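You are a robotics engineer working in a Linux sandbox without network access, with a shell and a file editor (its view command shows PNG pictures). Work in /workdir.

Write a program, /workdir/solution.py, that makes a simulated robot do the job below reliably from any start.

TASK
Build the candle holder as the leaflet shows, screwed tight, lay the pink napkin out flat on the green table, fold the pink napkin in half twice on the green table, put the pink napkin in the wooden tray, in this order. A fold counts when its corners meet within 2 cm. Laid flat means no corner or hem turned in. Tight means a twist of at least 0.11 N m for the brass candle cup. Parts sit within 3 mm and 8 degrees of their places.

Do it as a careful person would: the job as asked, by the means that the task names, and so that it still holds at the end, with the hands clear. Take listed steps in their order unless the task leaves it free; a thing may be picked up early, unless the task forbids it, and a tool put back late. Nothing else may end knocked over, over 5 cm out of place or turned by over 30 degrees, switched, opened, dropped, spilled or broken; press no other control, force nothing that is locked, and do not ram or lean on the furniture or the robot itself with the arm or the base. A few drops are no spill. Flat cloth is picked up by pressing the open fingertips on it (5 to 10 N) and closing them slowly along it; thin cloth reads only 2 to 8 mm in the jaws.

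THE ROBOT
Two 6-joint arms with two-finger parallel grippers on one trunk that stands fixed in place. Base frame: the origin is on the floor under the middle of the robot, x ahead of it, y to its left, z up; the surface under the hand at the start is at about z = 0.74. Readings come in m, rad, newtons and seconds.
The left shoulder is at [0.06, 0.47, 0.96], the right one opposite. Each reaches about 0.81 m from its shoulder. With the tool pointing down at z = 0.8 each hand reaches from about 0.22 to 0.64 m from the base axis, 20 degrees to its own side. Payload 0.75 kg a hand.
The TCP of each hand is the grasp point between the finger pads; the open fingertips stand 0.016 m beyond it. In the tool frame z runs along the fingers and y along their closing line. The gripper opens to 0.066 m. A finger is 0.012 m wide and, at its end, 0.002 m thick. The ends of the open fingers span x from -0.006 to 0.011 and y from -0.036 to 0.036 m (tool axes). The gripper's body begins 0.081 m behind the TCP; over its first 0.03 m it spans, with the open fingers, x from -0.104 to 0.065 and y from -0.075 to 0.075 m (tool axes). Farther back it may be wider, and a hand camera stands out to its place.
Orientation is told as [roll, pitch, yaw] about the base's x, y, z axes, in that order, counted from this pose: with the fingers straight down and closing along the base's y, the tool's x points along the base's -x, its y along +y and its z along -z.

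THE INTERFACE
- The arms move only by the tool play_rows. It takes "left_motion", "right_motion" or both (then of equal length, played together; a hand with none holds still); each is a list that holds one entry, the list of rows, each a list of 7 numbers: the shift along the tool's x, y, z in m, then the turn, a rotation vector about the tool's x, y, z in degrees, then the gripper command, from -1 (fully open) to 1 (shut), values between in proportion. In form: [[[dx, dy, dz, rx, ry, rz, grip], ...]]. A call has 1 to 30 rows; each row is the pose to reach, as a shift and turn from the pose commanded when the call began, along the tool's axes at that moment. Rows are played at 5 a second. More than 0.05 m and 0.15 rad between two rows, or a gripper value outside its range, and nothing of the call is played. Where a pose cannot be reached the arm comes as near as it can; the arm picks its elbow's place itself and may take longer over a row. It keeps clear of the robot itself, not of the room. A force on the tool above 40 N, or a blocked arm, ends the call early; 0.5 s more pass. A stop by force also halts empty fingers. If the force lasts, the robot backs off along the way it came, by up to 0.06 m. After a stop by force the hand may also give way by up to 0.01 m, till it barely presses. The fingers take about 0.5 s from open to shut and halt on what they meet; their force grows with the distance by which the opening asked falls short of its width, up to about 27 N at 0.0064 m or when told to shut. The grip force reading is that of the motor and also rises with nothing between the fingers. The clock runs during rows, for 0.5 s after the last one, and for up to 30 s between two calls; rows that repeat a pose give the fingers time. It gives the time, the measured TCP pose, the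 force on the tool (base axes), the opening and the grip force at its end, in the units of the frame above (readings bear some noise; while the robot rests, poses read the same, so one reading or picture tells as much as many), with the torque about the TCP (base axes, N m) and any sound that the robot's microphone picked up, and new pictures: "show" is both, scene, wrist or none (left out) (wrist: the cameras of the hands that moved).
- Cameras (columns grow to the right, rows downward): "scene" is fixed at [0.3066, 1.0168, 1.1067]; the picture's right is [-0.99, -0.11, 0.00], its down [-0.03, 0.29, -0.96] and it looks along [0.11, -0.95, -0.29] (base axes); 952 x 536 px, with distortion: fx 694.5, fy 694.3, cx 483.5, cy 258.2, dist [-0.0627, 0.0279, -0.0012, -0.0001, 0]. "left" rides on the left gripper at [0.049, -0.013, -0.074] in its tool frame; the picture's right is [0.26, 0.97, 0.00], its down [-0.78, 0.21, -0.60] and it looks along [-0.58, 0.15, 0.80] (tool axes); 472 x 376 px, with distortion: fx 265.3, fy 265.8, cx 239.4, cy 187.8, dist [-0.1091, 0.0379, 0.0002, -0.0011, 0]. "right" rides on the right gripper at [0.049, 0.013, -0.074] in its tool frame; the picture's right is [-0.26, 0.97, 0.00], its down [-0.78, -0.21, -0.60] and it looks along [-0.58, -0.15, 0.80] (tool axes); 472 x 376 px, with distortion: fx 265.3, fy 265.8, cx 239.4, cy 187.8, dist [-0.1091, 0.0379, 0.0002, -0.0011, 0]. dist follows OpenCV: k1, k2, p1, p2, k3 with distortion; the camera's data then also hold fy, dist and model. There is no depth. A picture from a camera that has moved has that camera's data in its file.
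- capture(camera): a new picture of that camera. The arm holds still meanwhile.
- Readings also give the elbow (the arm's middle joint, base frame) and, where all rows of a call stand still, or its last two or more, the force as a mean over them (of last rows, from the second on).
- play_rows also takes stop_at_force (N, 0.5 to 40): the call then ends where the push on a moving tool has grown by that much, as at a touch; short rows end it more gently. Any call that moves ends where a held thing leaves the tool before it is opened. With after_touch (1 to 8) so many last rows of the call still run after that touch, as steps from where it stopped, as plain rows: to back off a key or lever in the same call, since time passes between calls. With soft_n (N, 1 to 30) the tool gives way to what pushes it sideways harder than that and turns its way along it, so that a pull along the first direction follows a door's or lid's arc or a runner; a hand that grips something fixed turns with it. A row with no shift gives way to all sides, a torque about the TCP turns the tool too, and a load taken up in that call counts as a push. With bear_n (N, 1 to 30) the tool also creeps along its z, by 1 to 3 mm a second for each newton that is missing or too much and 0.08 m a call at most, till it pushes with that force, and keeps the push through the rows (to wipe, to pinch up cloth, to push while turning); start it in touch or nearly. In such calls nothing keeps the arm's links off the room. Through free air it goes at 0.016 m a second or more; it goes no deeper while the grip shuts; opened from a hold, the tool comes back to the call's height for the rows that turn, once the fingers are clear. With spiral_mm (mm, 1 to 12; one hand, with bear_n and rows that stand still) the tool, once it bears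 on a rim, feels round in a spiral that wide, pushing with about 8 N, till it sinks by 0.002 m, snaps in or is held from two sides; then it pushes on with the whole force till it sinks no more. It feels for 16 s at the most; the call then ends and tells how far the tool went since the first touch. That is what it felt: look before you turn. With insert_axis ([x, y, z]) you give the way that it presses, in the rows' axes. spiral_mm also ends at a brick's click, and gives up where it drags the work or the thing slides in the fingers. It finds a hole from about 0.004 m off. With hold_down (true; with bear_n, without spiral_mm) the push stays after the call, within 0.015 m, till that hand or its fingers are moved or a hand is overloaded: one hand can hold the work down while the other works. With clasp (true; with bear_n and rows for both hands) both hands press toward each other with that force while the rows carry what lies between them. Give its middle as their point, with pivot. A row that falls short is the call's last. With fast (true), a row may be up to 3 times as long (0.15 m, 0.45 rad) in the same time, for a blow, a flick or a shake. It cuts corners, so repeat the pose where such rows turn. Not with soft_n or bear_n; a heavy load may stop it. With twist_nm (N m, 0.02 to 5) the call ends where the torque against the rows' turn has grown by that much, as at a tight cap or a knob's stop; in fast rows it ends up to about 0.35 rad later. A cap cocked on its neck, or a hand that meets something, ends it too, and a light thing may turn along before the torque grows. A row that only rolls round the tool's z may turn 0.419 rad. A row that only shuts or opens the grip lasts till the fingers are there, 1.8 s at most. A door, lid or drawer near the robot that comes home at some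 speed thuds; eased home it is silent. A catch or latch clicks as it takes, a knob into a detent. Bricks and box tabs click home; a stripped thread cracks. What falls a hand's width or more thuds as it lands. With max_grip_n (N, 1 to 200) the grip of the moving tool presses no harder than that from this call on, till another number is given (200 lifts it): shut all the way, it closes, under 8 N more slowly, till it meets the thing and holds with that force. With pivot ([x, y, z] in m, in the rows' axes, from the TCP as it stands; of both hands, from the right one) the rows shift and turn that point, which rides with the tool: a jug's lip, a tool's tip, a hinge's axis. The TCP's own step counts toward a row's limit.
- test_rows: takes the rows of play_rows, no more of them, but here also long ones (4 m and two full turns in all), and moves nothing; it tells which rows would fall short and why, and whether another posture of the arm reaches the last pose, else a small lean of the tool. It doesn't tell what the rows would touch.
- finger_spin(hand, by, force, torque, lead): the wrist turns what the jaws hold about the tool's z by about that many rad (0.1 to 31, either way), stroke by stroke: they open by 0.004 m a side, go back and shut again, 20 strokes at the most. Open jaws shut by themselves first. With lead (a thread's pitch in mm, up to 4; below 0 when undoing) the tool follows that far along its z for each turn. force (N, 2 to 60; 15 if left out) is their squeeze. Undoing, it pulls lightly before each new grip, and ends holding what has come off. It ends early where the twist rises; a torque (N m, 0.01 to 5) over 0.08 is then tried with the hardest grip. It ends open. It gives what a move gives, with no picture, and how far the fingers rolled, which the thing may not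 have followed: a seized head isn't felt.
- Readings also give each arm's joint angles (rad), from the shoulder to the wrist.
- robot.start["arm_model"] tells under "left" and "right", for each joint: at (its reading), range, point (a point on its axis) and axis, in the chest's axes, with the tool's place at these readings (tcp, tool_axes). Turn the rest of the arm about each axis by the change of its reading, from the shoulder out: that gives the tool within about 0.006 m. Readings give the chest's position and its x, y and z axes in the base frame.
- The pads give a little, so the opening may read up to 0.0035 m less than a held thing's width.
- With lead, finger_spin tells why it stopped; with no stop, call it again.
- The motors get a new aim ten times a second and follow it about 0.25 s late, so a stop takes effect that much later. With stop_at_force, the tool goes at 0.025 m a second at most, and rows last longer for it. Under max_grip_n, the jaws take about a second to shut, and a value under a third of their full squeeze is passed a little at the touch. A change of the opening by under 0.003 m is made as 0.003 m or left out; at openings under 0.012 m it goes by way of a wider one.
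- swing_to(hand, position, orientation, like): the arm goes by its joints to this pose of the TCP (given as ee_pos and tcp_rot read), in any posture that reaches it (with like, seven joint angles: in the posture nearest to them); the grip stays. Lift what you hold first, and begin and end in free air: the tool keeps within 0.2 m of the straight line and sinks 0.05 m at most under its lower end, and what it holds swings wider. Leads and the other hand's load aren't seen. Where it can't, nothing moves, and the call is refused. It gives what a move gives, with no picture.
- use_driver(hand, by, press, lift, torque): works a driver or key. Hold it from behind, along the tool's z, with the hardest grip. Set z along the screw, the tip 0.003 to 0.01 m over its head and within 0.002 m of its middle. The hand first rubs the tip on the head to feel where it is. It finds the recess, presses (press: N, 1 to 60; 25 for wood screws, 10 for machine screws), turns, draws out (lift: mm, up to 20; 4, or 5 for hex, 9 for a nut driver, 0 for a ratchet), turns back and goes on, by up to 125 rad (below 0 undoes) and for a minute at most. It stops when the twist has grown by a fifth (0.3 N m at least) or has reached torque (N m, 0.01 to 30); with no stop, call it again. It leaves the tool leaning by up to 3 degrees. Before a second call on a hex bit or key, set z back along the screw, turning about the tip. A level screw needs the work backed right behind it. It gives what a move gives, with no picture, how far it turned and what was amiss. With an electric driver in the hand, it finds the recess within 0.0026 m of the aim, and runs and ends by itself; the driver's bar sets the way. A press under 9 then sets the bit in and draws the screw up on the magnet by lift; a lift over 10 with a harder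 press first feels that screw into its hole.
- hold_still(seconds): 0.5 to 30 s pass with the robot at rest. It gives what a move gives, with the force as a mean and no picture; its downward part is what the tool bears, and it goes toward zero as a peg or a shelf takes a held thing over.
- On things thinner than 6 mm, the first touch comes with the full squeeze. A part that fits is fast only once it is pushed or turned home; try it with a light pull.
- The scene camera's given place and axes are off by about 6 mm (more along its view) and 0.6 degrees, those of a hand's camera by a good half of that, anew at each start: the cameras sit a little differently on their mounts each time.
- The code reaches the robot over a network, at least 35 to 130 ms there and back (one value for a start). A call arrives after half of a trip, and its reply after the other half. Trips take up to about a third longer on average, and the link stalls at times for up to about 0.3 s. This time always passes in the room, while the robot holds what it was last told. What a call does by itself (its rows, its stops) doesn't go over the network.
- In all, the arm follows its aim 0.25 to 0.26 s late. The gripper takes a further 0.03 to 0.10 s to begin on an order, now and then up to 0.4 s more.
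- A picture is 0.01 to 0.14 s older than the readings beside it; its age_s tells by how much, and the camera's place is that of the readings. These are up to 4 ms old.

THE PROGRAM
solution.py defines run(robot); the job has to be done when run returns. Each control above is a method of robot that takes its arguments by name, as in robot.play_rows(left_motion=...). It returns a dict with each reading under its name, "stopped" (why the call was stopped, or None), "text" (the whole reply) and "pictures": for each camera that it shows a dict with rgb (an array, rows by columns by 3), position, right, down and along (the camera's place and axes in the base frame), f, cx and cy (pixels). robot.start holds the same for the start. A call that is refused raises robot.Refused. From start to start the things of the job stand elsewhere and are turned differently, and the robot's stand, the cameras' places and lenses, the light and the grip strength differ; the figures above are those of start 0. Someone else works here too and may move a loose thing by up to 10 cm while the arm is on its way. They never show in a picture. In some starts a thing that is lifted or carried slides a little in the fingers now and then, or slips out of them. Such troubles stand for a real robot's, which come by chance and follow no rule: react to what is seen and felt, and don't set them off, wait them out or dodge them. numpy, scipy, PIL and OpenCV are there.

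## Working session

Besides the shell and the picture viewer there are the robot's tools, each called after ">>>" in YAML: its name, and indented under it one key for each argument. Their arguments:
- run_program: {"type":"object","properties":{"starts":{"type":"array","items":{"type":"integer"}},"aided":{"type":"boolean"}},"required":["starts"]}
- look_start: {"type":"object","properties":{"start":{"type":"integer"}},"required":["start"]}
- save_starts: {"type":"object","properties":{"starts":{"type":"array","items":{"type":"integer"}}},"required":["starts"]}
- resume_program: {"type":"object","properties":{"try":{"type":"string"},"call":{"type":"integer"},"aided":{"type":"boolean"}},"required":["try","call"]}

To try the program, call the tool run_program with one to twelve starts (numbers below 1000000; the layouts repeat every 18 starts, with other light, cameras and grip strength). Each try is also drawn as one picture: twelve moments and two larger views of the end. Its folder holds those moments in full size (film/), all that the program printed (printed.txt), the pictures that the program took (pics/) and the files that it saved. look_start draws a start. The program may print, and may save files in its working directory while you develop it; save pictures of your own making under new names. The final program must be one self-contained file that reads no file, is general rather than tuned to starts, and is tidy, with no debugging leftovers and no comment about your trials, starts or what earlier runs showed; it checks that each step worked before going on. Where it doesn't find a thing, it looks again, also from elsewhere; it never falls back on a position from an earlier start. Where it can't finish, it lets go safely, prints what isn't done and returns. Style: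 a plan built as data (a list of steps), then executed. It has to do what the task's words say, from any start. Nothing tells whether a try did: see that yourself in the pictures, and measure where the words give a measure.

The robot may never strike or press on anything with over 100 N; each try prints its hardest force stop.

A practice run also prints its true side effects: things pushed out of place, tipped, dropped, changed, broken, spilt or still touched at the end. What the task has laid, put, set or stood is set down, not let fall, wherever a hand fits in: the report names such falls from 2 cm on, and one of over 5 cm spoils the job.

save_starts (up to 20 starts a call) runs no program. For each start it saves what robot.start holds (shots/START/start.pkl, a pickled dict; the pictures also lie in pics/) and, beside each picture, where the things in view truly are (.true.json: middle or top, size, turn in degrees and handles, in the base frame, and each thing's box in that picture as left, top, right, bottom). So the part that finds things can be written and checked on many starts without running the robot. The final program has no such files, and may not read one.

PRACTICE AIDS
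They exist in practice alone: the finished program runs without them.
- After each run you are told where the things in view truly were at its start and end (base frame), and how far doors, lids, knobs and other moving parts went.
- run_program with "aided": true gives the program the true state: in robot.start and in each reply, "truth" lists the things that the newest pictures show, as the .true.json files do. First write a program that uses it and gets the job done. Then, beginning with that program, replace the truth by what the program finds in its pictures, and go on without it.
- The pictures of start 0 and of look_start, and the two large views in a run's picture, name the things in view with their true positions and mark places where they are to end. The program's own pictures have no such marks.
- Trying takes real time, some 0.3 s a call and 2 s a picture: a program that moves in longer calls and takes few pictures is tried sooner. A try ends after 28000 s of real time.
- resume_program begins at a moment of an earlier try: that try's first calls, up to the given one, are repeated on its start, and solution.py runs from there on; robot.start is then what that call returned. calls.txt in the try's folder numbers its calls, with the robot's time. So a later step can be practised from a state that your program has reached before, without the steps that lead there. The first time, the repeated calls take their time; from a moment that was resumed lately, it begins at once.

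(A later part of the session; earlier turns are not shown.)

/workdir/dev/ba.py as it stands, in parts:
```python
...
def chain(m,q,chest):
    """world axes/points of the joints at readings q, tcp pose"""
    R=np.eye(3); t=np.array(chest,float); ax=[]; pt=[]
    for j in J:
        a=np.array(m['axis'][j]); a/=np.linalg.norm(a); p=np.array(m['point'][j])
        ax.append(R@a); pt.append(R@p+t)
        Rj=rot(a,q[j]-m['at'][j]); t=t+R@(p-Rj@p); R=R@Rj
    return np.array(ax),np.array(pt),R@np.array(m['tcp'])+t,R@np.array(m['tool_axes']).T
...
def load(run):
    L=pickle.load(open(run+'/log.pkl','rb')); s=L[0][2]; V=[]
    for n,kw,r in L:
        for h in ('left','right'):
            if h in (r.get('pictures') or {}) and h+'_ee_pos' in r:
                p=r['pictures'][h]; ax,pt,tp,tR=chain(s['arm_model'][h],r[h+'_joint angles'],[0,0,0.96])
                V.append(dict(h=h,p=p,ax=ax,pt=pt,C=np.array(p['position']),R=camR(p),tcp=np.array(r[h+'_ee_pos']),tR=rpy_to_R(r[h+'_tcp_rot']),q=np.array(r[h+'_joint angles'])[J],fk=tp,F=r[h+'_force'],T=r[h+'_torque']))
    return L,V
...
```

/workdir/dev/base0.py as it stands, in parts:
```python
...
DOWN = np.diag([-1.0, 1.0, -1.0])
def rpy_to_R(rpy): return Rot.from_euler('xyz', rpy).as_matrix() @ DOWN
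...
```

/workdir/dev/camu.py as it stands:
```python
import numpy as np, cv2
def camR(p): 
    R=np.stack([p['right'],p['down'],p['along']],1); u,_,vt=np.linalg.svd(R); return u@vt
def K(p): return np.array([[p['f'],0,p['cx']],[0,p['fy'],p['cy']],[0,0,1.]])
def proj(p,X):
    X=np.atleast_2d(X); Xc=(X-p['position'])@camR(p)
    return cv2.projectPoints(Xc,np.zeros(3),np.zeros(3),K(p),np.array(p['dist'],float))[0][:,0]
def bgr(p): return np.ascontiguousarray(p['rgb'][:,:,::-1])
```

```bash
cd /workdir/dev && cat > ba2.py <<'EOF'
import sys, pickle, numpy as np
from ba import *
import scipy.sparse as sp
np.set_printoptions(precision=2,suppress=True,linewidth=170)
def skew(v):
    z=np.zeros(v.shape[:-1]); return np.stack([np.stack([z,-v[...,2],v[...,1]],-1),np.stack([v[...,2],z,-v[...,0]],-1),np.stack([-v[...,1],v[...,0],z],-1)],-2)
def solve(V,T,pose_fn,sig,iters=12,x=None,verbose=True):
    """pose_fn(x)-> C (n,3), R (n,3,3)"""
    vi=np.array([a for t in T for a,_ in t]); ti=np.array([k for k,t in enumerate(T) for _ in t]); d=np.array([V[a]['d'][i] for t in T for a,i in t])
    x=np.zeros(len(sig)) if x is None else x; nT=len(T); n=len(V); w=np.ones(len(vi))
    for it in range(iters):
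        C,R=pose_fn(x); D=np.einsum('nij,nj->ni',R[vi],d); P=np.eye(3)-D[:,:,None]*D[:,None,:]
        for _ in range(2):
            A=np.zeros((nT,3,3)); b=np.zeros((nT,3)); ww=w if _==0 else w/dist**2
            np.add.at(A,ti,ww[:,None,None]*P); np.add.at(b,ti,ww[:,None]*np.einsum('nij,nj->ni',P,C[vi]))
            X=np.linalg.solve(A+1e-6*np.eye(3),(b+1e-6*np.array([0.5,0,0.76]))[...,None])[...,0]; v=X[ti]-C[vi]; dist=np.maximum(np.linalg.norm(v,axis=1),0.05)
        u=v/dist[:,None]; r=(u-D)*265; e=np.linalg.norm(r,axis=1); s=max(0.5,8*0.55**it); w=1/(1+(e/s)**2)
        JX=(np.eye(3)-u[:,:,None]*u[:,None,:])/dist[:,None,None]*265; Jc=np.concatenate([-JX,skew(D)*265],2)
        G=np.zeros((n,6,len(x)))
        for k in range(len(x)):
            y=x.copy(); y[k]+=1e-5; C2,R2=pose_fn(y); dR=np.einsum('nij,nkj->nik',R2,R)
            G[:,:3,k]=(C2-C)/1e-5; G[:,3:,k]=np.stack([dR[:,2,1],dR[:,0,2],dR[:,1,0]],1)/1e-5
        G=G.reshape(6*n,-1); W=w/0.5**2
        Hcc=np.zeros((n,6,6)); gc=np.zeros((n,6)); Hxx=np.zeros((nT,3,3)); gx=np.zeros((nT,3))
        np.add.at(Hcc,vi,W[:,None,None]*np.einsum('nki,nkj->nij',Jc,Jc)); np.add.at(gc,vi,W[:,None]*np.einsum('nki,nk->ni',Jc,r))
        np.add.at(Hxx,ti,W[:,None,None]*np.einsum('nki,nkj->nij',JX,JX)); np.add.at(gx,ti,W[:,None]*np.einsum('nki,nk->ni',JX,r))
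        Hcx=np.zeros((n,6,nT,3)); Hcx[vi,:,ti,:]=W[:,None,None]*np.einsum('nki,nkj->nij',Jc,JX)
        Hi=np.linalg.inv(Hxx+np.eye(3)*1); Y=np.einsum('aitj,tjk->aitk',Hcx,Hi).reshape(6*n,-1)
        S=sp.block_diag(list(Hcc)).toarray()-Y@Hcx.reshape(6*n,-1).T; g=gc.ravel()-Y@gx.ravel()
        H=G.T@S@G+np.diag(1/sig**2); dx=-np.linalg.solve(H,G.T@g+x/sig**2); x=x+dx
    if verbose: print('  median px',np.median(e).round(3),'inl',(e<1).mean().round(3))
    return x,X,np.sqrt(np.diag(np.linalg.inv(H))),e
def model(V,per_view):
    n=len(V); hs=np.array([v['h']=='right' for v in V]).astype(int)
    ax=np.array([v['ax'] for v in V]); pt=np.array([v['pt'] for v in V]); C0=np.array([v['C'] for v in V]); R0=np.array([v['R'] for v in V]); tR=np.array([v['tR'] for v in V]); tcp=np.array([v['tcp'] for v in V])
    def f(x):
        a=x[:24].reshape(2,12)[hs]
        C=C0+np.einsum('nij,nj->ni',tR,a[:,6:9]); R=Rot.from_rotvec(np.einsum('nij,nj->ni',tR,a[:,9:12])).as_matrix()@R0
        for j in range(5,-1,-1):
            Q=Rot.from_rotvec(ax[:,j]*a[:,j:j+1]).as_matrix(); C=pt[:,j]+np.einsum('nij,nj->ni',Q,C-pt[:,j]); R=Q@R
        if per_view:
            y=x[24:].reshape(n,6); Q=Rot.from_rotvec(y[:,3:]).as_matrix(); C=tcp+np.einsum('nij,nj->ni',Q,C-tcp)+y[:,:3]; R=Q@R
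        return C,R
    return f
if __name__=='__main__':
  for run in sys.argv[1:]:
    V,T,truth=pickle.load(open(run+'/tracks.pkl','rb')); print(run)
    sig=np.tile([0.05]*6+[0.003]*3+[0.005]*3,2)
    x,X,sd,e=solve(V,T,model(V,False),sig)
    for a in x.reshape(2,12): print('  dq',np.degrees(a[:6]),'mount',a[6:9]*1000,np.degrees(a[9:]))
    sig2=np.r_[sig,np.tile([0.003]*3+[0.01]*3,len(V))]
    x2,X,sd,e=solve(V,T,model(V,True),sig2,x=np.r_[x,np.zeros(6*len(V))])
    for a in x2[:24].reshape(2,12): print('  dq',np.degrees(a[:6]),'mount',a[6:9]*1000,np.degrees(a[9:]))
    y=x2[24:].reshape(-1,6); print('  per view rms',y[:,:3].std(0)*1000,np.degrees(y[:,3:].std(0)))
    if run.endswith('16'):
        for v,yy,s in zip(V,y,sd[24:].reshape(-1,6)): print('   ',v['h'],v['tcp'],yy[:3]*1000,np.degrees(yy[3:]),v['F'],v['T'])
    pickle.dump((x2,model(V,True)(x2)),open(run+'/ba.pkl','wb'))
EOF
time python3 ba2.py ../runs/003_start{16,15,2,6}
```

```text
../runs/003_start16
  median px 0.26 inl 0.864
  dq [ 0.71  0.03  0.39 -3.51  2.72  0.94] mount [0.98 1.84 2.34] [-0.14 -0.06 -0.01]
  dq [ 1.06  0.3  -0.3  -1.47  1.18  0.63] mount [ 0.43 -0.59 -1.39] [-0.06 -0.43 -0.  ]
  median px 0.218 inl 0.874
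  dq [ 0.71  0.4   0.72 -3.51  2.12  0.97] mount [0.69 1.36 1.32] [-0.09  0.01 -0.02]
  dq [ 1.03  0.41 -0.03 -1.46  0.83  0.69] mount [-0.09 -0.15 -0.87] [ 0.05 -0.21  0.01]
  per view rms [0.37 0.53 0.51] [0.1  0.09 0.06]
    left [0.37 0.19 0.98] [-0.04  0.28  0.58] [ 0.04  0.08 -0.01] [0.0, -0.1, -0.3] [-0.04, -0.01, -0.03]
    right [ 0.33 -0.13  1.  ] [ 0.2  -0.16  0.95] [-0.02  0.04  0.04] [-0.5, 0.7, 0.1] [-0.04, 0.05, 0.02]
    left [0.28 0.25 1.02] [-0.84  0.71  0.  ] [ 0.04  0.07 -0.03] [6.5, -4.8, 2.9] [0.01, 0.09, -0.09]
    left [0.28 0.25 0.93] [-0.43  0.77  0.34] [-0.05  0.09 -0.07] [1.5, -0.7, 4.0] [0.11, 0.05, -0.05]
    left [0.35 0.25 0.91] [ 0.02 -0.43  0.2 ] [0.09 0.03 0.01] [-8.1, 5.0, -0.9] [-0.08, -0.05, 0.14]
    left [0.29 0.25 0.92] [-0.24  0.66 -0.01] [-0.09  0.11 -0.11] [7.1, -5.2, -0.8] [0.09, 0.05, -0.13]
    left [0.35 0.4  0.92] [-0.11 -0.27 -0.67] [ 0.09 -0.05  0.01] [-8.1, 0.6, -1.5] [0.05, -0.11, 0.08]
    left [0.36 0.4  0.99] [-0.15 -0.48 -0.11] [ 0.1  -0.05  0.06] [-0.5, -0.1, -5.0] [0.04, -0.13, 0.07]
    left [0.45 0.42 0.93] [ 0.49 -0.38  0.25] [ 0.06 -0.03  0.08] [-9.1, 0.7, -1.3] [0.05, 0.1, 0.06]
    left [0.45 0.31 0.9 ] [-0.08 -0.47  0.3 ] [ 0.11 -0.01  0.09] [-9.4, 3.9, 0.4] [0.02, -0.05, -0.11]
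    left [0.45 0.3  0.9 ] [ 0.12  0.18 -0.77] [ 0.06 -0.05 -0.06] [9.8, -2.7, -2.0] [0.05, 0.12, -0.05]
    left [0.45 0.3  0.9 ] [-0.06  0.54 -0.28] [-0.27 -0.13  0.05] [-11.0, 3.8, -0.2] [0.02, -0.12, 0.07]
    left [0.45 0.15 0.9 ] [-0.1  -0.51 -0.57] [ 0.15 -0.16  0.1 ] [-4.1, 5.1, 0.3] [0.01, 0.11, -0.05]
    left [0.4 0.1 0.9] [-0.2  -0.48 -0.34] [ 0.08 -0.06  0.06] [3.7, -3.7, -0.6] [-0.03, -0.07, -0.12]
    left [0.33 0.08 0.95] [-0.31 -0.58  0.47] [0.08 0.05 0.07] [7.1, -9.5, -0.4] [-0.1, 0.02, 0.05]
    left [0.33 0.08 0.9 ] [ 0.23 -0.32 -0.42] [-0.05  0.   -0.06] [5.4, -9.9, -1.7] [0.05, 0.11, 0.1]
    left [0.4 0.  0.9] [ 0.9  -0.69 -0.15] [-0.04 -0.06 -0.01] [-8.3, 7.8, 0.4] [0.09, 0.1, 0.08]
    left [ 0.41 -0.05  0.92] [ 0.68 -0.47 -0.13] [-0.02 -0.04  0.03] [-6.1, 11.4, -1.6] [0.04, -0.11, -0.07]
    left [0.35 0.14 0.95] [ 0.87 -0.2   0.5 ] [-0.02  0.04 -0.01] [7.8, -8.8, -1.2] [-0.12, -0.02, 0.1]
    left [0.28 0.25 1.02] [-0.75  0.97  0.44] [ 0.03  0.1  -0.05] [6.0, -7.2, 3.2] [0.0, -0.06, -0.11]
    right [ 0.28 -0.25  1.02] [0.1  0.08 0.14] [ 0.   -0.02  0.  ] [-5.3, -5.7, -2.5] [0.03, 0.02, 0.02]
    right [ 0.28 -0.25  0.92] [ 0.24  0.3  -0.35] [ 0.04 -0.05  0.02] [0.6, 0.9, 2.7] [-0.13, 0.03, 0.1]
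    right [ 0.35 -0.25  0.92] [-0.07  0.45 -0.77] [-0.06 -0.17 -0.05] [-6.2, -4.2, 0.0] [0.04, -0.12, -0.11]
    right [ 0.28 -0.25  0.92] [ 0.19 -0.65  1.12] [0.09 0.15 0.03] [6.6, 4.9, -0.9] [-0.04, 0.12, 0.09]
    right [ 0.35 -0.4   0.92] [-0.    0.8   0.26] [-0.09 -0.09 -0.06] [-6.9, -0.4, -1.1] [-0.02, -0.03, -0.13]
    right [ 0.36 -0.4   0.99] [-0.22  0.28  0.58] [ 0.02  0.1  -0.02] [-0.2, 1.3, -4.0] [-0.1, -0.11, -0.1]
    right [ 0.45 -0.42  0.93] [-0.02  1.02 -0.39] [-0.01  0.18 -0.06] [-8.3, 0.0, -0.5] [0.03, 0.09, -0.11]
    right [ 0.45 -0.31  0.9 ] [-0.45  0.19 -0.33] [-0.05 -0.15 -0.07] [-5.2, -3.0, 1.2] [0.04, 0.12, 0.13]
    right [ 0.45 -0.3   0.9 ] [-0.25 -0.7  -0.31] [-0.05 -0.06  0.08] [8.3, 2.6, -1.3] [-0.16, 0.05, 0.15]
    right [ 0.45 -0.3   0.91] [ 0.06 -0.91 -0.93] [ 0.15 -0.15  0.13] [-9.6, -4.2, -0.2] [0.02, -0.08, 0.13]
    right [ 0.45 -0.15  0.9 ] [-0.18 -0.27 -0.05] [-0.08 -0.1  -0.02] [-6.7, -4.4, 1.0] [-0.07, 0.06, 0.03]
    right [ 0.4  -0.1   0.89] [-0.2   0.35  0.49] [-0.23 -0.    0.01] [10.5, 9.2, -2.0] [0.04, 0.03, 0.11]
    right [ 0.33 -0.08  0.95] [0.23 0.99 1.09] [-0.26  0.05 -0.04] [6.5, 9.7, -0.5] [-0.12, -0.01, -0.12]
    right [ 0.33 -0.08  0.9 ] [-0.23 -0.06  0.29] [-0.02  0.01 -0.01] [3.3, 5.6, -1.2] [0.02, -0.03, -0.09]
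    right [ 0.4  -0.    0.91] [ 0.08 -0.24 -0.12] [0.04 0.05 0.01] [-6.2, -7.6, 0.6] [-0.11, 0.06, -0.07]
    right [0.4  0.05 0.92] [-0.15 -0.06 -0.58] [ 0.01 -0.07 -0.11] [-6.2, -9.8, -0.7] [0.08, -0.03, 0.11]
    right [ 0.35 -0.14  0.94] [ 0.71 -0.55 -0.17] [0.24 0.21 0.05] [6.3, 8.0, -0.1] [0.15, -0.01, -0.19]
    right [ 0.28 -0.25  1.02] [-0.06  0.26 -0.54] [ 0.05 -0.07 -0.  ] [4.1, 4.9, 0.8] [0.15, 0.0, 0.07]
../runs/003_start15
  median px 0.224 inl 0.889
  dq [-1.5   0.27 -0.26  4.28  0.29 -2.5 ] mount [-3.   0.9 -0.2] [-0.   -0.38  0.12]
  dq [ 0.76  0.27  0.34 -2.22 -0.97 -1.61] mount [-1.2  -0.89  1.01] [-0.3  -0.05 -0.02]
  median px 0.189 inl 0.898
  dq [-1.69 -0.28 -0.19  4.31  0.46 -2.65] mount [-1.79  0.74 -0.51] [-0.   -0.26  0.02]
  dq [ 0.83  0.22  0.03 -2.25 -0.78 -1.65] mount [-1.59 -0.57 -0.27] [-0.07 -0.06 -0.02]
  per view rms [0.54 0.57 0.68] [0.11 0.09 0.13]
../runs/003_start2
  median px 0.242 inl 0.922
  dq [ 1.75 -0.02 -0.15 -3.63 -0.32  1.11] mount [ 1.87 -1.55  1.71] [-0.18 -0.26 -0.07]
  dq [ 0.43  0.3  -0.62 -2.41  2.65 -3.86] mount [-2.14  0.29  0.71] [ 0.27  0.01 -0.07]
  median px 0.191 inl 0.927
  dq [ 1.77  0.42 -0.16 -3.69 -0.53  1.25] mount [ 0.97 -1.32  0.62] [-0.09 -0.06 -0.  ]
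  dq [ 0.32  0.74 -0.86 -2.37  2.77 -3.85] mount [-1.75  0.75  0.05] [ 0.1   0.08 -0.05]
  per view rms [0.52 0.59 0.5 ] [0.1  0.09 0.06]
../runs/003_start6
  median px 0.226 inl 0.913
  dq [ 1.85  0.94 -0.66 -4.7   0.16 -0.11] mount [1.69 2.18 4.06] [-0.08 -0.44  0.07]
  dq [-0.95  0.47 -0.26  1.95  1.41 -0.3 ] mount [ 0.17  4.96 -3.93] [ 0.25  0.14 -0.06]
  median px 0.193 inl 0.918
  dq [ 1.82  1.29 -0.46 -4.8  -0.38 -0.16] mount [0.93 1.07 2.48] [-0.15 -0.18 -0.01]
  dq [-1.07  0.6  -0.33  2.01  1.55 -0.31] mount [-0.05  4.33 -2.41] [ 0.09  0.16 -0.04]
  per view rms [0.61 0.44 0.52] [0.07 0.07 0.06]
real	0m9.190s
user	0m16.377s
sys	0m0.255s
```

```bash
cd /workdir/dev && cat > fr.py <<'EOF'
import sys, pickle, numpy as np
from ba import *
np.set_printoptions(precision=2,suppress=True,linewidth=190)
def ik(m,p,R,q):
    q=np.array(q,float)
    for _ in range(20):
        ax,pt,tp,tR=chain(m,q,[0,0,0.96]); Jm=np.c_[np.cross(ax,tp-pt),ax].T
        e=np.r_[p-tp,Rot.from_matrix(R@tR.T).as_rotvec()]; q[J]+=np.linalg.solve(Jm,e)
        if abs(e).max()<1e-7: break
    return q,Jm,ax,pt,tp
for run in sys.argv[1:]:
  L=pickle.load(open(run+'/log.pkl','rb')); s=L[0][2]
  for h in ('left','right'):
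    m=s['arm_model'][h]
    def series(x):
        cp=np.array(s[h+'_ee_pos'])+x[:3]; cR=Rot.from_rotvec(x[3:6]).as_matrix()@DOWN; E=[];TA=[];G=[]
        for n,kw,r in L:
            if n!='start':
                if h+'_motion' not in kw: continue
                row=np.array(kw[h+'_motion'][0][-1]); cp=cp+cR@row[:3]; cR=cR@Rot.from_rotvec(np.radians(row[3:6])).as_matrix()
            q,Jm,ax,pt,tp=ik(m,np.array(r[h+'_ee_pos']),rpy_to_R(r[h+'_tcp_rot']),r[h+'_joint angles'])
            qc=ik(m,cp,cR,q)[0]
            E.append((qc-q)[J]); TA.append(Jm.T@np.r_[r.get(h+'_mean force',r[h+'_force']),r[h+'_torque']])
            G.append([np.cross(ax,c-pt)[:,2]*(np.arange(6)<k) for c,k in ((pt[2],2),(pt[4],3),(tp,6))])
        return np.array(E),np.array(TA),np.array(G)
    def res(x,show=False):
        E,TA,G=series(x); o=[]
        for j in range(6):
            A=np.c_[TA[:,j],G[:,:,j]] if j in(1,2,4,3) else TA[:,j:j+1]
            c=np.linalg.lstsq(A,E[:,j],rcond=1e-3)[0]; o.append(E[:,j]-A@c)
            if show: print('  j',j,'coef',c*1000,'rms mrad',(o[-1].std()*1000).round(2),'tau range',np.percentile(TA[:,j],[5,20,80,95]))
        if show and h=='left' and run.endswith('16'): print(np.c_[E*1000,TA])
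        return np.concatenate(o)
    x=least_squares(res,np.zeros(6),diff_step=1e-4,x_scale=0.01).x; print(run,h,x*1000); res(x,True)
EOF
python3 fr.py ../runs/003_start{16,15}
```

```text
../runs/003_start16 left [ 1.22 -0.95  6.1   1.94  2.99 -1.99]
  j 0 coef [-17.76] rms mrad 2.5 tau range [-0.32 -0.19  0.22  0.35]
  j 1 coef [  6.85 -26.04  -4.48  46.07] rms mrad 9.06 tau range [-0.28 -0.23  0.79  1.01]
  j 2 coef [ -3.2   -0.    59.7  -31.74] rms mrad 2.74 tau range [-3.25 -2.59  3.15  3.31]
  j 3 coef [    6.87     0.       0.   -1768.96] rms mrad 2.17 tau range [-0.22 -0.19  0.12  0.25]
  j 4 coef [ 0.57  0.    0.   60.5 ] rms mrad 2.38 tau range [-2.38 -1.53  1.88  2.21]
  j 5 coef [-54.97] rms mrad 3.12 tau range [-0.12 -0.11  0.09  0.11]
[[ -0.42 -10.4   -6.02   0.36  -1.31  -0.36   0.06   0.09   0.04   0.03  -0.05  -0.03]
 [  7.29 -13.54  -4.11   0.05   2.04   2.34  -0.32  -0.24  -2.48  -0.22  -1.42  -0.09]
 [  7.13   3.09  -1.1    1.55  -3.46   1.51  -0.32  -0.88  -1.05  -0.27  -0.09  -0.05]
 [ -5.31  -0.45 -19.65   1.35   6.66  -7.76   0.2    0.64   2.8    0.26   1.47   0.14]
 [  7.03 -19.72   1.23  -2.14   0.72   8.18  -0.07  -0.15  -2.58  -0.2   -1.51  -0.13]
 [ -2.27   0.53 -15.86  -2.91  -1.54  -1.67   0.     0.7    2.73   0.01   1.28   0.08]
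 [ -2.59 -15.32 -18.14  -2.86   2.35  -3.78   0.02   1.43   1.38   0.01  -0.1    0.07]
 [ -5.08  -2.47 -18.12  -2.52  -1.14  -4.93   0.21   0.99   3.24   0.11   1.82   0.06]
 [  6.64  -1.65 -16.75  -3.41  -0.31  13.18  -0.18   0.82   3.3   -0.19   1.91  -0.11]
 [  1.67 -22.92   5.17   7.01  -8.46  -5.36  -0.45   0.39  -2.46  -0.17  -1.42  -0.05]
 [ -3.44  -2.17 -18.09  -2.49   4.31  -1.69   0.2    0.79   3.15   0.08   1.87   0.08]
 [  0.73  -5.88 -15.71  -3.44   2.57   4.49  -0.08   0.93   3.16  -0.     2.22  -0.05]
 [  2.79 -19.63  -5.69  -0.86   2.2    5.83  -0.07  -0.25  -1.4   -0.14  -1.08  -0.12]
 [  3.68 -29.41  -2.78  -1.47   2.63  -1.28  -0.15  -0.21  -3.25   0.04  -2.54   0.05]
 [ -4.61 -26.75   2.12   3.06  -4.71  -6.49   0.34   0.23  -2.95   0.23  -1.9    0.11]
 [ -6.43  -8.12 -14.54   1.04  -3.8   -3.27   0.44   0.62   3.04   0.17   1.94   0.08]
 [  5.12  -7.83 -15.4   -3.41  -3.74  11.64  -0.25   0.59   3.4   -0.2    2.21  -0.12]
 [ -5.13 -29.61   7.01   2.25  -3.35  -6.21   0.24  -0.24  -3.29   0.25  -2.38   0.1 ]
 [ -8.08 -19.19   4.01   0.14  -1.48   7.49   0.31  -0.21  -2.59   0.08  -1.62  -0.11]
 [ -1.73  -9.13  -0.44  -2.33  -1.77  -1.63   0.01  -0.23  -2.45   0.07  -1.32   0.11]]
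../runs/003_start16 right [ 0.74  1.6   7.54 -0.28 -1.39  5.51]
  j 0 coef [-13.86] rms mrad 3.36 tau range [-0.31 -0.24  0.17  0.37]
  j 1 coef [ 5.44 -2.43 38.01 -3.49] rms mrad 9.19 tau range [-0.47 -0.1   0.49  0.91]
  j 2 coef [-2.23  0.   11.21 23.34] rms mrad 4.73 tau range [-3.07 -2.4   2.59  3.05]
  j 3 coef [    2.4      0.       0.   -1205.91] rms mrad 2.86 tau range [-0.29 -0.13  0.19  0.2 ]
  j 4 coef [-0.44  0.    0.   27.13] rms mrad 3.62 tau range [-2.32 -1.56  1.61  1.97]
  j 5 coef [-49.42] rms mrad 3.46 tau range [-0.13 -0.1   0.11  0.13]
../runs/003_start15 left [-0.11 -0.32  5.46  0.96  2.45 -1.51]
  j 0 coef [-8.26] rms mrad 4.54 tau range [-0.48 -0.13  0.1   0.4 ]
  j 1 coef [  3.95 -47.29  18.11  34.31] rms mrad 8.91 tau range [-0.43 -0.21  0.63  0.8 ]
  j 2 coef [ -2.97  -0.    40.38 -17.33] rms mrad 4.17 tau range [-2.94 -2.52  2.7   3.07]
  j 3 coef [   7.55    0.      0.   -428.61] rms mrad 2.41 tau range [-0.15 -0.11  0.11  0.24]
  j 4 coef [-0.22  0.    0.   73.67] rms mrad 3.58 tau range [-2.22 -1.5   1.7   1.98]
  j 5 coef [-79.4] rms mrad 4.06 tau range [-0.1  -0.08  0.08  0.12]
../runs/003_start15 right [-0.2  -0.32  8.11  0.    4.5   5.98]
  j 0 coef [-22.73] rms mrad 2.77 tau range [-0.27 -0.14  0.17  0.23]
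  j 1 coef [  1.89 -36.28  -4.34  40.12] rms mrad 8.3 tau range [-0.19 -0.09  0.5   0.83]
  j 2 coef [-2.6   0.   28.59 -3.99] rms mrad 3.18 tau range [-2.91 -2.24  2.59  2.87]
  j 3 coef [ 10.92   0.     0.   189.4 ] rms mrad 2.97 tau range [-0.13 -0.05  0.16  0.22]
  j 4 coef [-0.1   0.    0.   69.44] rms mrad 3.17 tau range [-2.22 -1.28  1.61  1.87]
  j 5 coef [-72.85] rms mrad 3.17 tau range [-0.1  -0.05  0.08  0.11]
```

```bash
cd /workdir/dev && cat >> fr.py <<'EOF'
EOF
python3 - <<'EOF'
import sys; sys.argv=['x']
exec(open('fr.py').read())
rows=[]
for run in ['../runs/003_start16','../runs/003_start15','../runs/003_start2','../runs/003_start6']:
  L=pickle.load(open(run+'/log.pkl','rb')); s=L[0][2]
  for h in ('left','right'):
    m=s['arm_model'][h]
    cp=np.array(s[h+'_ee_pos'])+[0,0,0.007]; cR=DOWN.copy(); E=[];X=[]
    for n,kw,r in L:
        if n!='start':
            if h+'_motion' not in kw: continue
            row=np.array(kw[h+'_motion'][0][-1]); cp=cp+cR@row[:3]; cR=cR@Rot.from_rotvec(np.radians(row[3:6])).as_matrix()
        q,Jm,ax,pt,tp=ik(m,np.array(r[h+'_ee_pos']),rpy_to_R(r[h+'_tcp_rot']),r[h+'_joint angles'])
        qc=ik(m,cp,cR,q)[0]; F=np.array(r.get(h+'_mean force',r[h+'_force']))
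        E.append((qc-q)[J]*1000); X.append(np.r_[np.cross(ax,pt[4]-pt)[:3]@F,ax@r[h+'_torque'],np.cross(ax,tp-pt)[4]@F,np.cross(ax[1],pt[2]-pt[1])[2],np.cross(ax[1],pt[4]-pt[2])[2],np.cross(ax[1],tp-pt[4])[2]])
    E=np.array(E); X=np.array(X)
    if run.endswith('16') and h=='left': print(np.c_[E,X[:,:3],X[:,6:10]])
    print(run,h)
    for j,cols in ((0,[0]),(1,[1,9,10,11,12]),(2,[2,9,11,12]),(3,[6]),(4,[7,12]),(5,[8])):
        A=np.c_[X[:,cols],np.ones(len(X))]; c=np.linalg.lstsq(A,E[:,j],rcond=None)[0]; print('  ',j,c,(E[:,j]-A@c).std().round(2),E[:,j].std().round(2))
EOF
```

```text
[[  0.09 -18.39   2.26  -0.19  -5.13   2.23   0.03   0.14   0.08   0.02  -0.03  -0.03  -0.01]
 [  9.21 -21.31   2.27  -0.77  -0.04   6.36  -0.41   1.18  -1.06   0.04   0.07  -0.09  -1.49]
 [  8.83  -3.76   4.95   0.61  -6.15   5.64  -0.36  -0.79  -0.96  -0.06   0.11  -0.05  -0.2 ]
 [ -5.09  -7.73 -12.42   1.1    3.14  -5.44   0.35  -0.83   1.33   0.09  -0.09   0.14   1.56]
 [  8.59 -26.6    7.38  -3.01  -2.03  12.14  -0.2    1.35  -1.08  -0.09   0.1   -0.13  -1.6 ]
 [ -4.55  -7.21  -8.7   -1.51  -4.31  -2.63   0.07  -0.58   1.45  -0.03  -0.1    0.08   1.38]
 [ -5.2  -23.84 -10.75  -1.6    0.13  -4.65   0.09   1.53   1.48  -0.05  -0.12   0.07   0.02]
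 [ -7.93 -10.19  -9.7   -0.79  -5.05  -6.43   0.27  -0.83   1.42  -0.01   0.11   0.06   1.71]
 [  5.4   -9.43  -8.03  -2.77  -4.75  13.71  -0.28  -1.09   1.39  -0.08  -0.04  -0.11   1.95]
 [  0.72 -30.12  12.53   7.07 -12.14  -4.2   -0.43   1.81  -1.04  -0.03   0.13  -0.05  -1.55]
 [ -4.71 -10.46  -8.14  -1.75  -0.87  -1.21   0.28  -1.08   1.28  -0.04  -0.1    0.08   1.97]
 [  0.54 -14.38  -5.14  -3.87  -3.04   6.42  -0.13  -1.29   0.94   0.05   0.09  -0.05   2.13]
 [  3.17 -27.48   3.89  -1.84  -2.97   8.47  -0.19   0.83  -0.32  -0.06  -0.07  -0.12  -1.01]
 [  4.91 -36.6    5.35  -2.95  -1.6    2.21  -0.11   2.33  -0.71   0.08  -0.07   0.05  -2.47]
 [ -3.1  -32.76   8.36  -0.33  -8.23  -1.25   0.38   2.12  -1.05   0.1    0.1    0.11  -2.  ]
 [ -5.58 -14.75  -6.84  -2.94  -8.2    1.61   0.43  -1.31   1.11   0.06   0.13   0.08   1.81]
 [  5.98 -14.8   -6.92  -7.94  -8.53  16.66  -0.26  -1.61   1.2   -0.13  -0.03  -0.12   2.23]
 [ -4.18 -36.9   14.68   1.2   -7.2   -3.03   0.35   2.14  -0.92   0.09  -0.1    0.1   -2.27]
 [ -6.17 -27.03  10.36  -0.68  -3.51  11.49   0.2    1.41  -0.97  -0.06  -0.04  -0.11  -1.57]
 [ -4.09 -18.     6.05  -1.2   -2.79  -2.23   0.14   1.09  -1.14  -0.05   0.08   0.11  -1.4 ]]
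../runs/003_start16 left
   0 [-16.97   0.03] 2.86 5.51
   1 [-7.77 -0.24 45.6  91.07 36.68 14.16] 1.66 9.89
   2 [ -5.95  -0.94  14.11 -15.99   4.48] 2.66 8.4
   3 [12.12 -1.12] 2.62 2.74
   4 [-6.8  58.72 -3.27] 2.39 3.51
   5 [-62.38   2.89] 3.53 6.79
../runs/003_start16 right
   0 [-13.29  -2.07] 3.19 5.11
   1 [-6.89 -0.26 40.92 61.84 -5.61  6.31] 3.35 9.71
   2 [-7.96  1.67  9.82 41.87  3.89] 4.49 7.07
   3 [4.18 0.  ] 3.35 3.36
   4 [-22.37  33.23  -2.45] 3.57 4.31
   5 [-52.25   2.96] 3.95 6.87
../runs/003_start15 left
   0 [-10.13  -0.9 ] 4.27 5.06
   1 [-4.99  1.74 41.79 44.64 17.05  1.45] 1.78 9.12
   2 [ -8.82   0.54 106.77   1.97  21.87] 3.04 8.3
   3 [ 9.12 -0.99] 2.5 2.55
   4 [-9.12 63.38  2.55] 3.52 4.61
   5 [-82.42   1.95] 3.96 7.95
../runs/003_start15 right
   0 [-19.96   1.86] 2.84 4.64
   1 [ -8.55  -2.46  11.95  -5.27  11.28 -10.94] 2.26 8.18
   2 [ -5.1   -0.75 127.42  59.68  36.37] 3.69 7.19
   3 [-2.29 -3.81] 3.98 3.99
   4 [-16.73  39.7   -7.01] 3.16 4.23
   5 [-74.     9.56] 3.69 6.81
../runs/003_start2 left
   0 [-15.74   0.7 ] 3.42 4.89
   1 [-5.41  1.15 33.18 77.7  42.27  9.19] 2.02 9.15
   2 [ -3.6   -2.05 119.05  23.6   30.29] 3.77 8.66
   3 [-1.79  0.09] 3.13 3.13
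   4 [-7.5  30.39 -2.57] 3.93 4.3
   5 [-58.82   1.67] 5.14 7.6
../runs/003_start2 right
   0 [-12.89   1.22] 2.92 4.35
   1 [-7.82 -2.13  7.92 45.29 -4.98  2.4 ] 4.16 8.9
   2 [ -5.84   0.13 108.03  83.42  29.35] 5.74 8.11
   3 [15.26 -3.12] 3.29 3.41
   4 [-29.84   5.16  -5.15] 3.9 5.2
   5 [-61.56   7.72] 4.44 7.56
../runs/003_start6 left
   0 [-17.03  -0.22] 3.5 5.38
   1 [ -6.73   0.05  48.04 109.84   4.03  22.67] 4.22 9.84
   2 [ -6.62  -1.   -24.    60.51  -8.19] 6.16 10.47
   3 [-12.13  -1.76] 2.67 2.74
   4 [ -7.69 -21.99  -5.92] 4.45 4.57
   5 [-68.16   4.4 ] 3.65 5.48
../runs/003_start6 right
   0 [-12.24   0.93] 4.02 5.16
   1 [ -5.21   1.33  21.2   -6.66  19.81 -11.55] 4.18 9.42
   2 [ -7.38  -0.63 -37.29  32.83 -18.35] 4.9 10.34
   3 [10.05  2.19] 2.59 2.65
   4 [ 4.81 18.73 -0.44] 6.4 6.43
   5 [-44.13   4.12] 4.62 5.85
```

```bash
cd /workdir/dev && python3 - <<'EOF'
import sys; sys.argv=['x']
exec(open('fr.py').read())
for var in range(4):
 tot=[]
 for run in ['../runs/003_start16','../runs/003_start15','../runs/003_start2','../runs/003_start6']:
  L=pickle.load(open(run+'/log.pkl','rb')); s=L[0][2]
  for h in ('left','right'):
    m=s['arm_model'][h]
    cp=np.array(s[h+'_ee_pos'])+[0,0,0.007]; cR=DOWN.copy(); E=[];X=[]; prev=s
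    for n,kw,r in L:
        if n!='start':
            if h+'_motion' not in kw: prev=r; continue
            Rm=rpy_to_R(prev[h+'_tcp_rot'])
            row=np.array(kw[h+'_motion'][0][-1]); cp=cp+(Rm if var&1 else cR)@row[:3]; cR=Rot.from_rotvec((Rm if var&2 else cR)@np.radians(row[3:6])).as_matrix()@cR
        prev=r
        q,Jm,ax,pt,tp=ik(m,np.array(r[h+'_ee_pos']),rpy_to_R(r[h+'_tcp_rot']),r[h+'_joint angles'])
        qc=ik(m,cp,cR,q)[0]; F=np.array(r.get(h+'_mean force',r[h+'_force']))
        E.append((qc-q)[J]*1000); X.append(np.r_[np.cross(ax,pt[4]-pt)[:3]@F,ax@r[h+'_torque'],np.cross(ax,tp-pt)[4]@F,np.cross(ax[1],pt[2]-pt[1])[2],np.cross(ax[1],pt[4]-pt[2])[2],np.cross(ax[1],tp-pt[4])[2]])
    E=np.array(E); X=np.array(X); o=[]
    for j,cols in ((0,[0]),(1,[1,10,11]),(2,[2,11]),(3,[6]),(4,[7,12]),(5,[8])):
        A=np.c_[X[:,cols],np.ones(len(X))]; c=np.linalg.lstsq(A,E[:,j],rcond=None)[0]; o.append((E[:,j]-A@c).std())
    tot.append(o)
 print(var,np.mean(tot,0))
print(L[5][2]['text'])
EOF
```

```text
0 [3.38 3.18 4.67 3.02 3.91 4.12]
1 [ 4.26  3.69 13.06  3.29 10.31  5.06]
2 [ 4.88  6.59 10.27  9.24 11.62  9.53]
3 [ 5.62  5.87 14.06  9.52 14.64  9.97]
t: 7.9
left_ee_pos: [0.2823, 0.25, 0.9197]
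left_tcp_rot: [0.005, 0.002, 0.0]
left_force: [5.3, -5.5, 0.2]
left_mean force: [5.83, -5.01, -0.44]
left_torque: [0.05, 0.15, -0.04]
left_width: 0.066
left_grasp_force: 0.1
left_joint angles: [0.782, -0.033, 0.0, 2.098, -0.003, 1.082, 0.782]
left_elbow: [0.0949, 0.4349, 1.262]
right_ee_pos: [0.3015, -0.3485, 0.9957]
right_tcp_rot: [0.004, 0.005, -0.003]
right_force: [5.5, 2.9, 1.5]
right_mean force: [5.11, 3.8, 1.79]
right_torque: [-0.07, 0.07, -0.06]
right_width: 0.066
right_grasp_force: 0.0
right_joint angles: [0.463, -0.264, 0.0, 2.07, 0.005, 1.34, 0.464]
right_elbow: [0.041, -0.4791, 1.2649]
left joints allow a turn about the tool's z of: [3.84, -2.269]
chest position: [-0.0002, -0.0001, 0.9602]
chest axes: [[1.0, 0.0, 0.0], [0.0, 1.0, 0.0], [0.0, 0.0, 1.0]]
```

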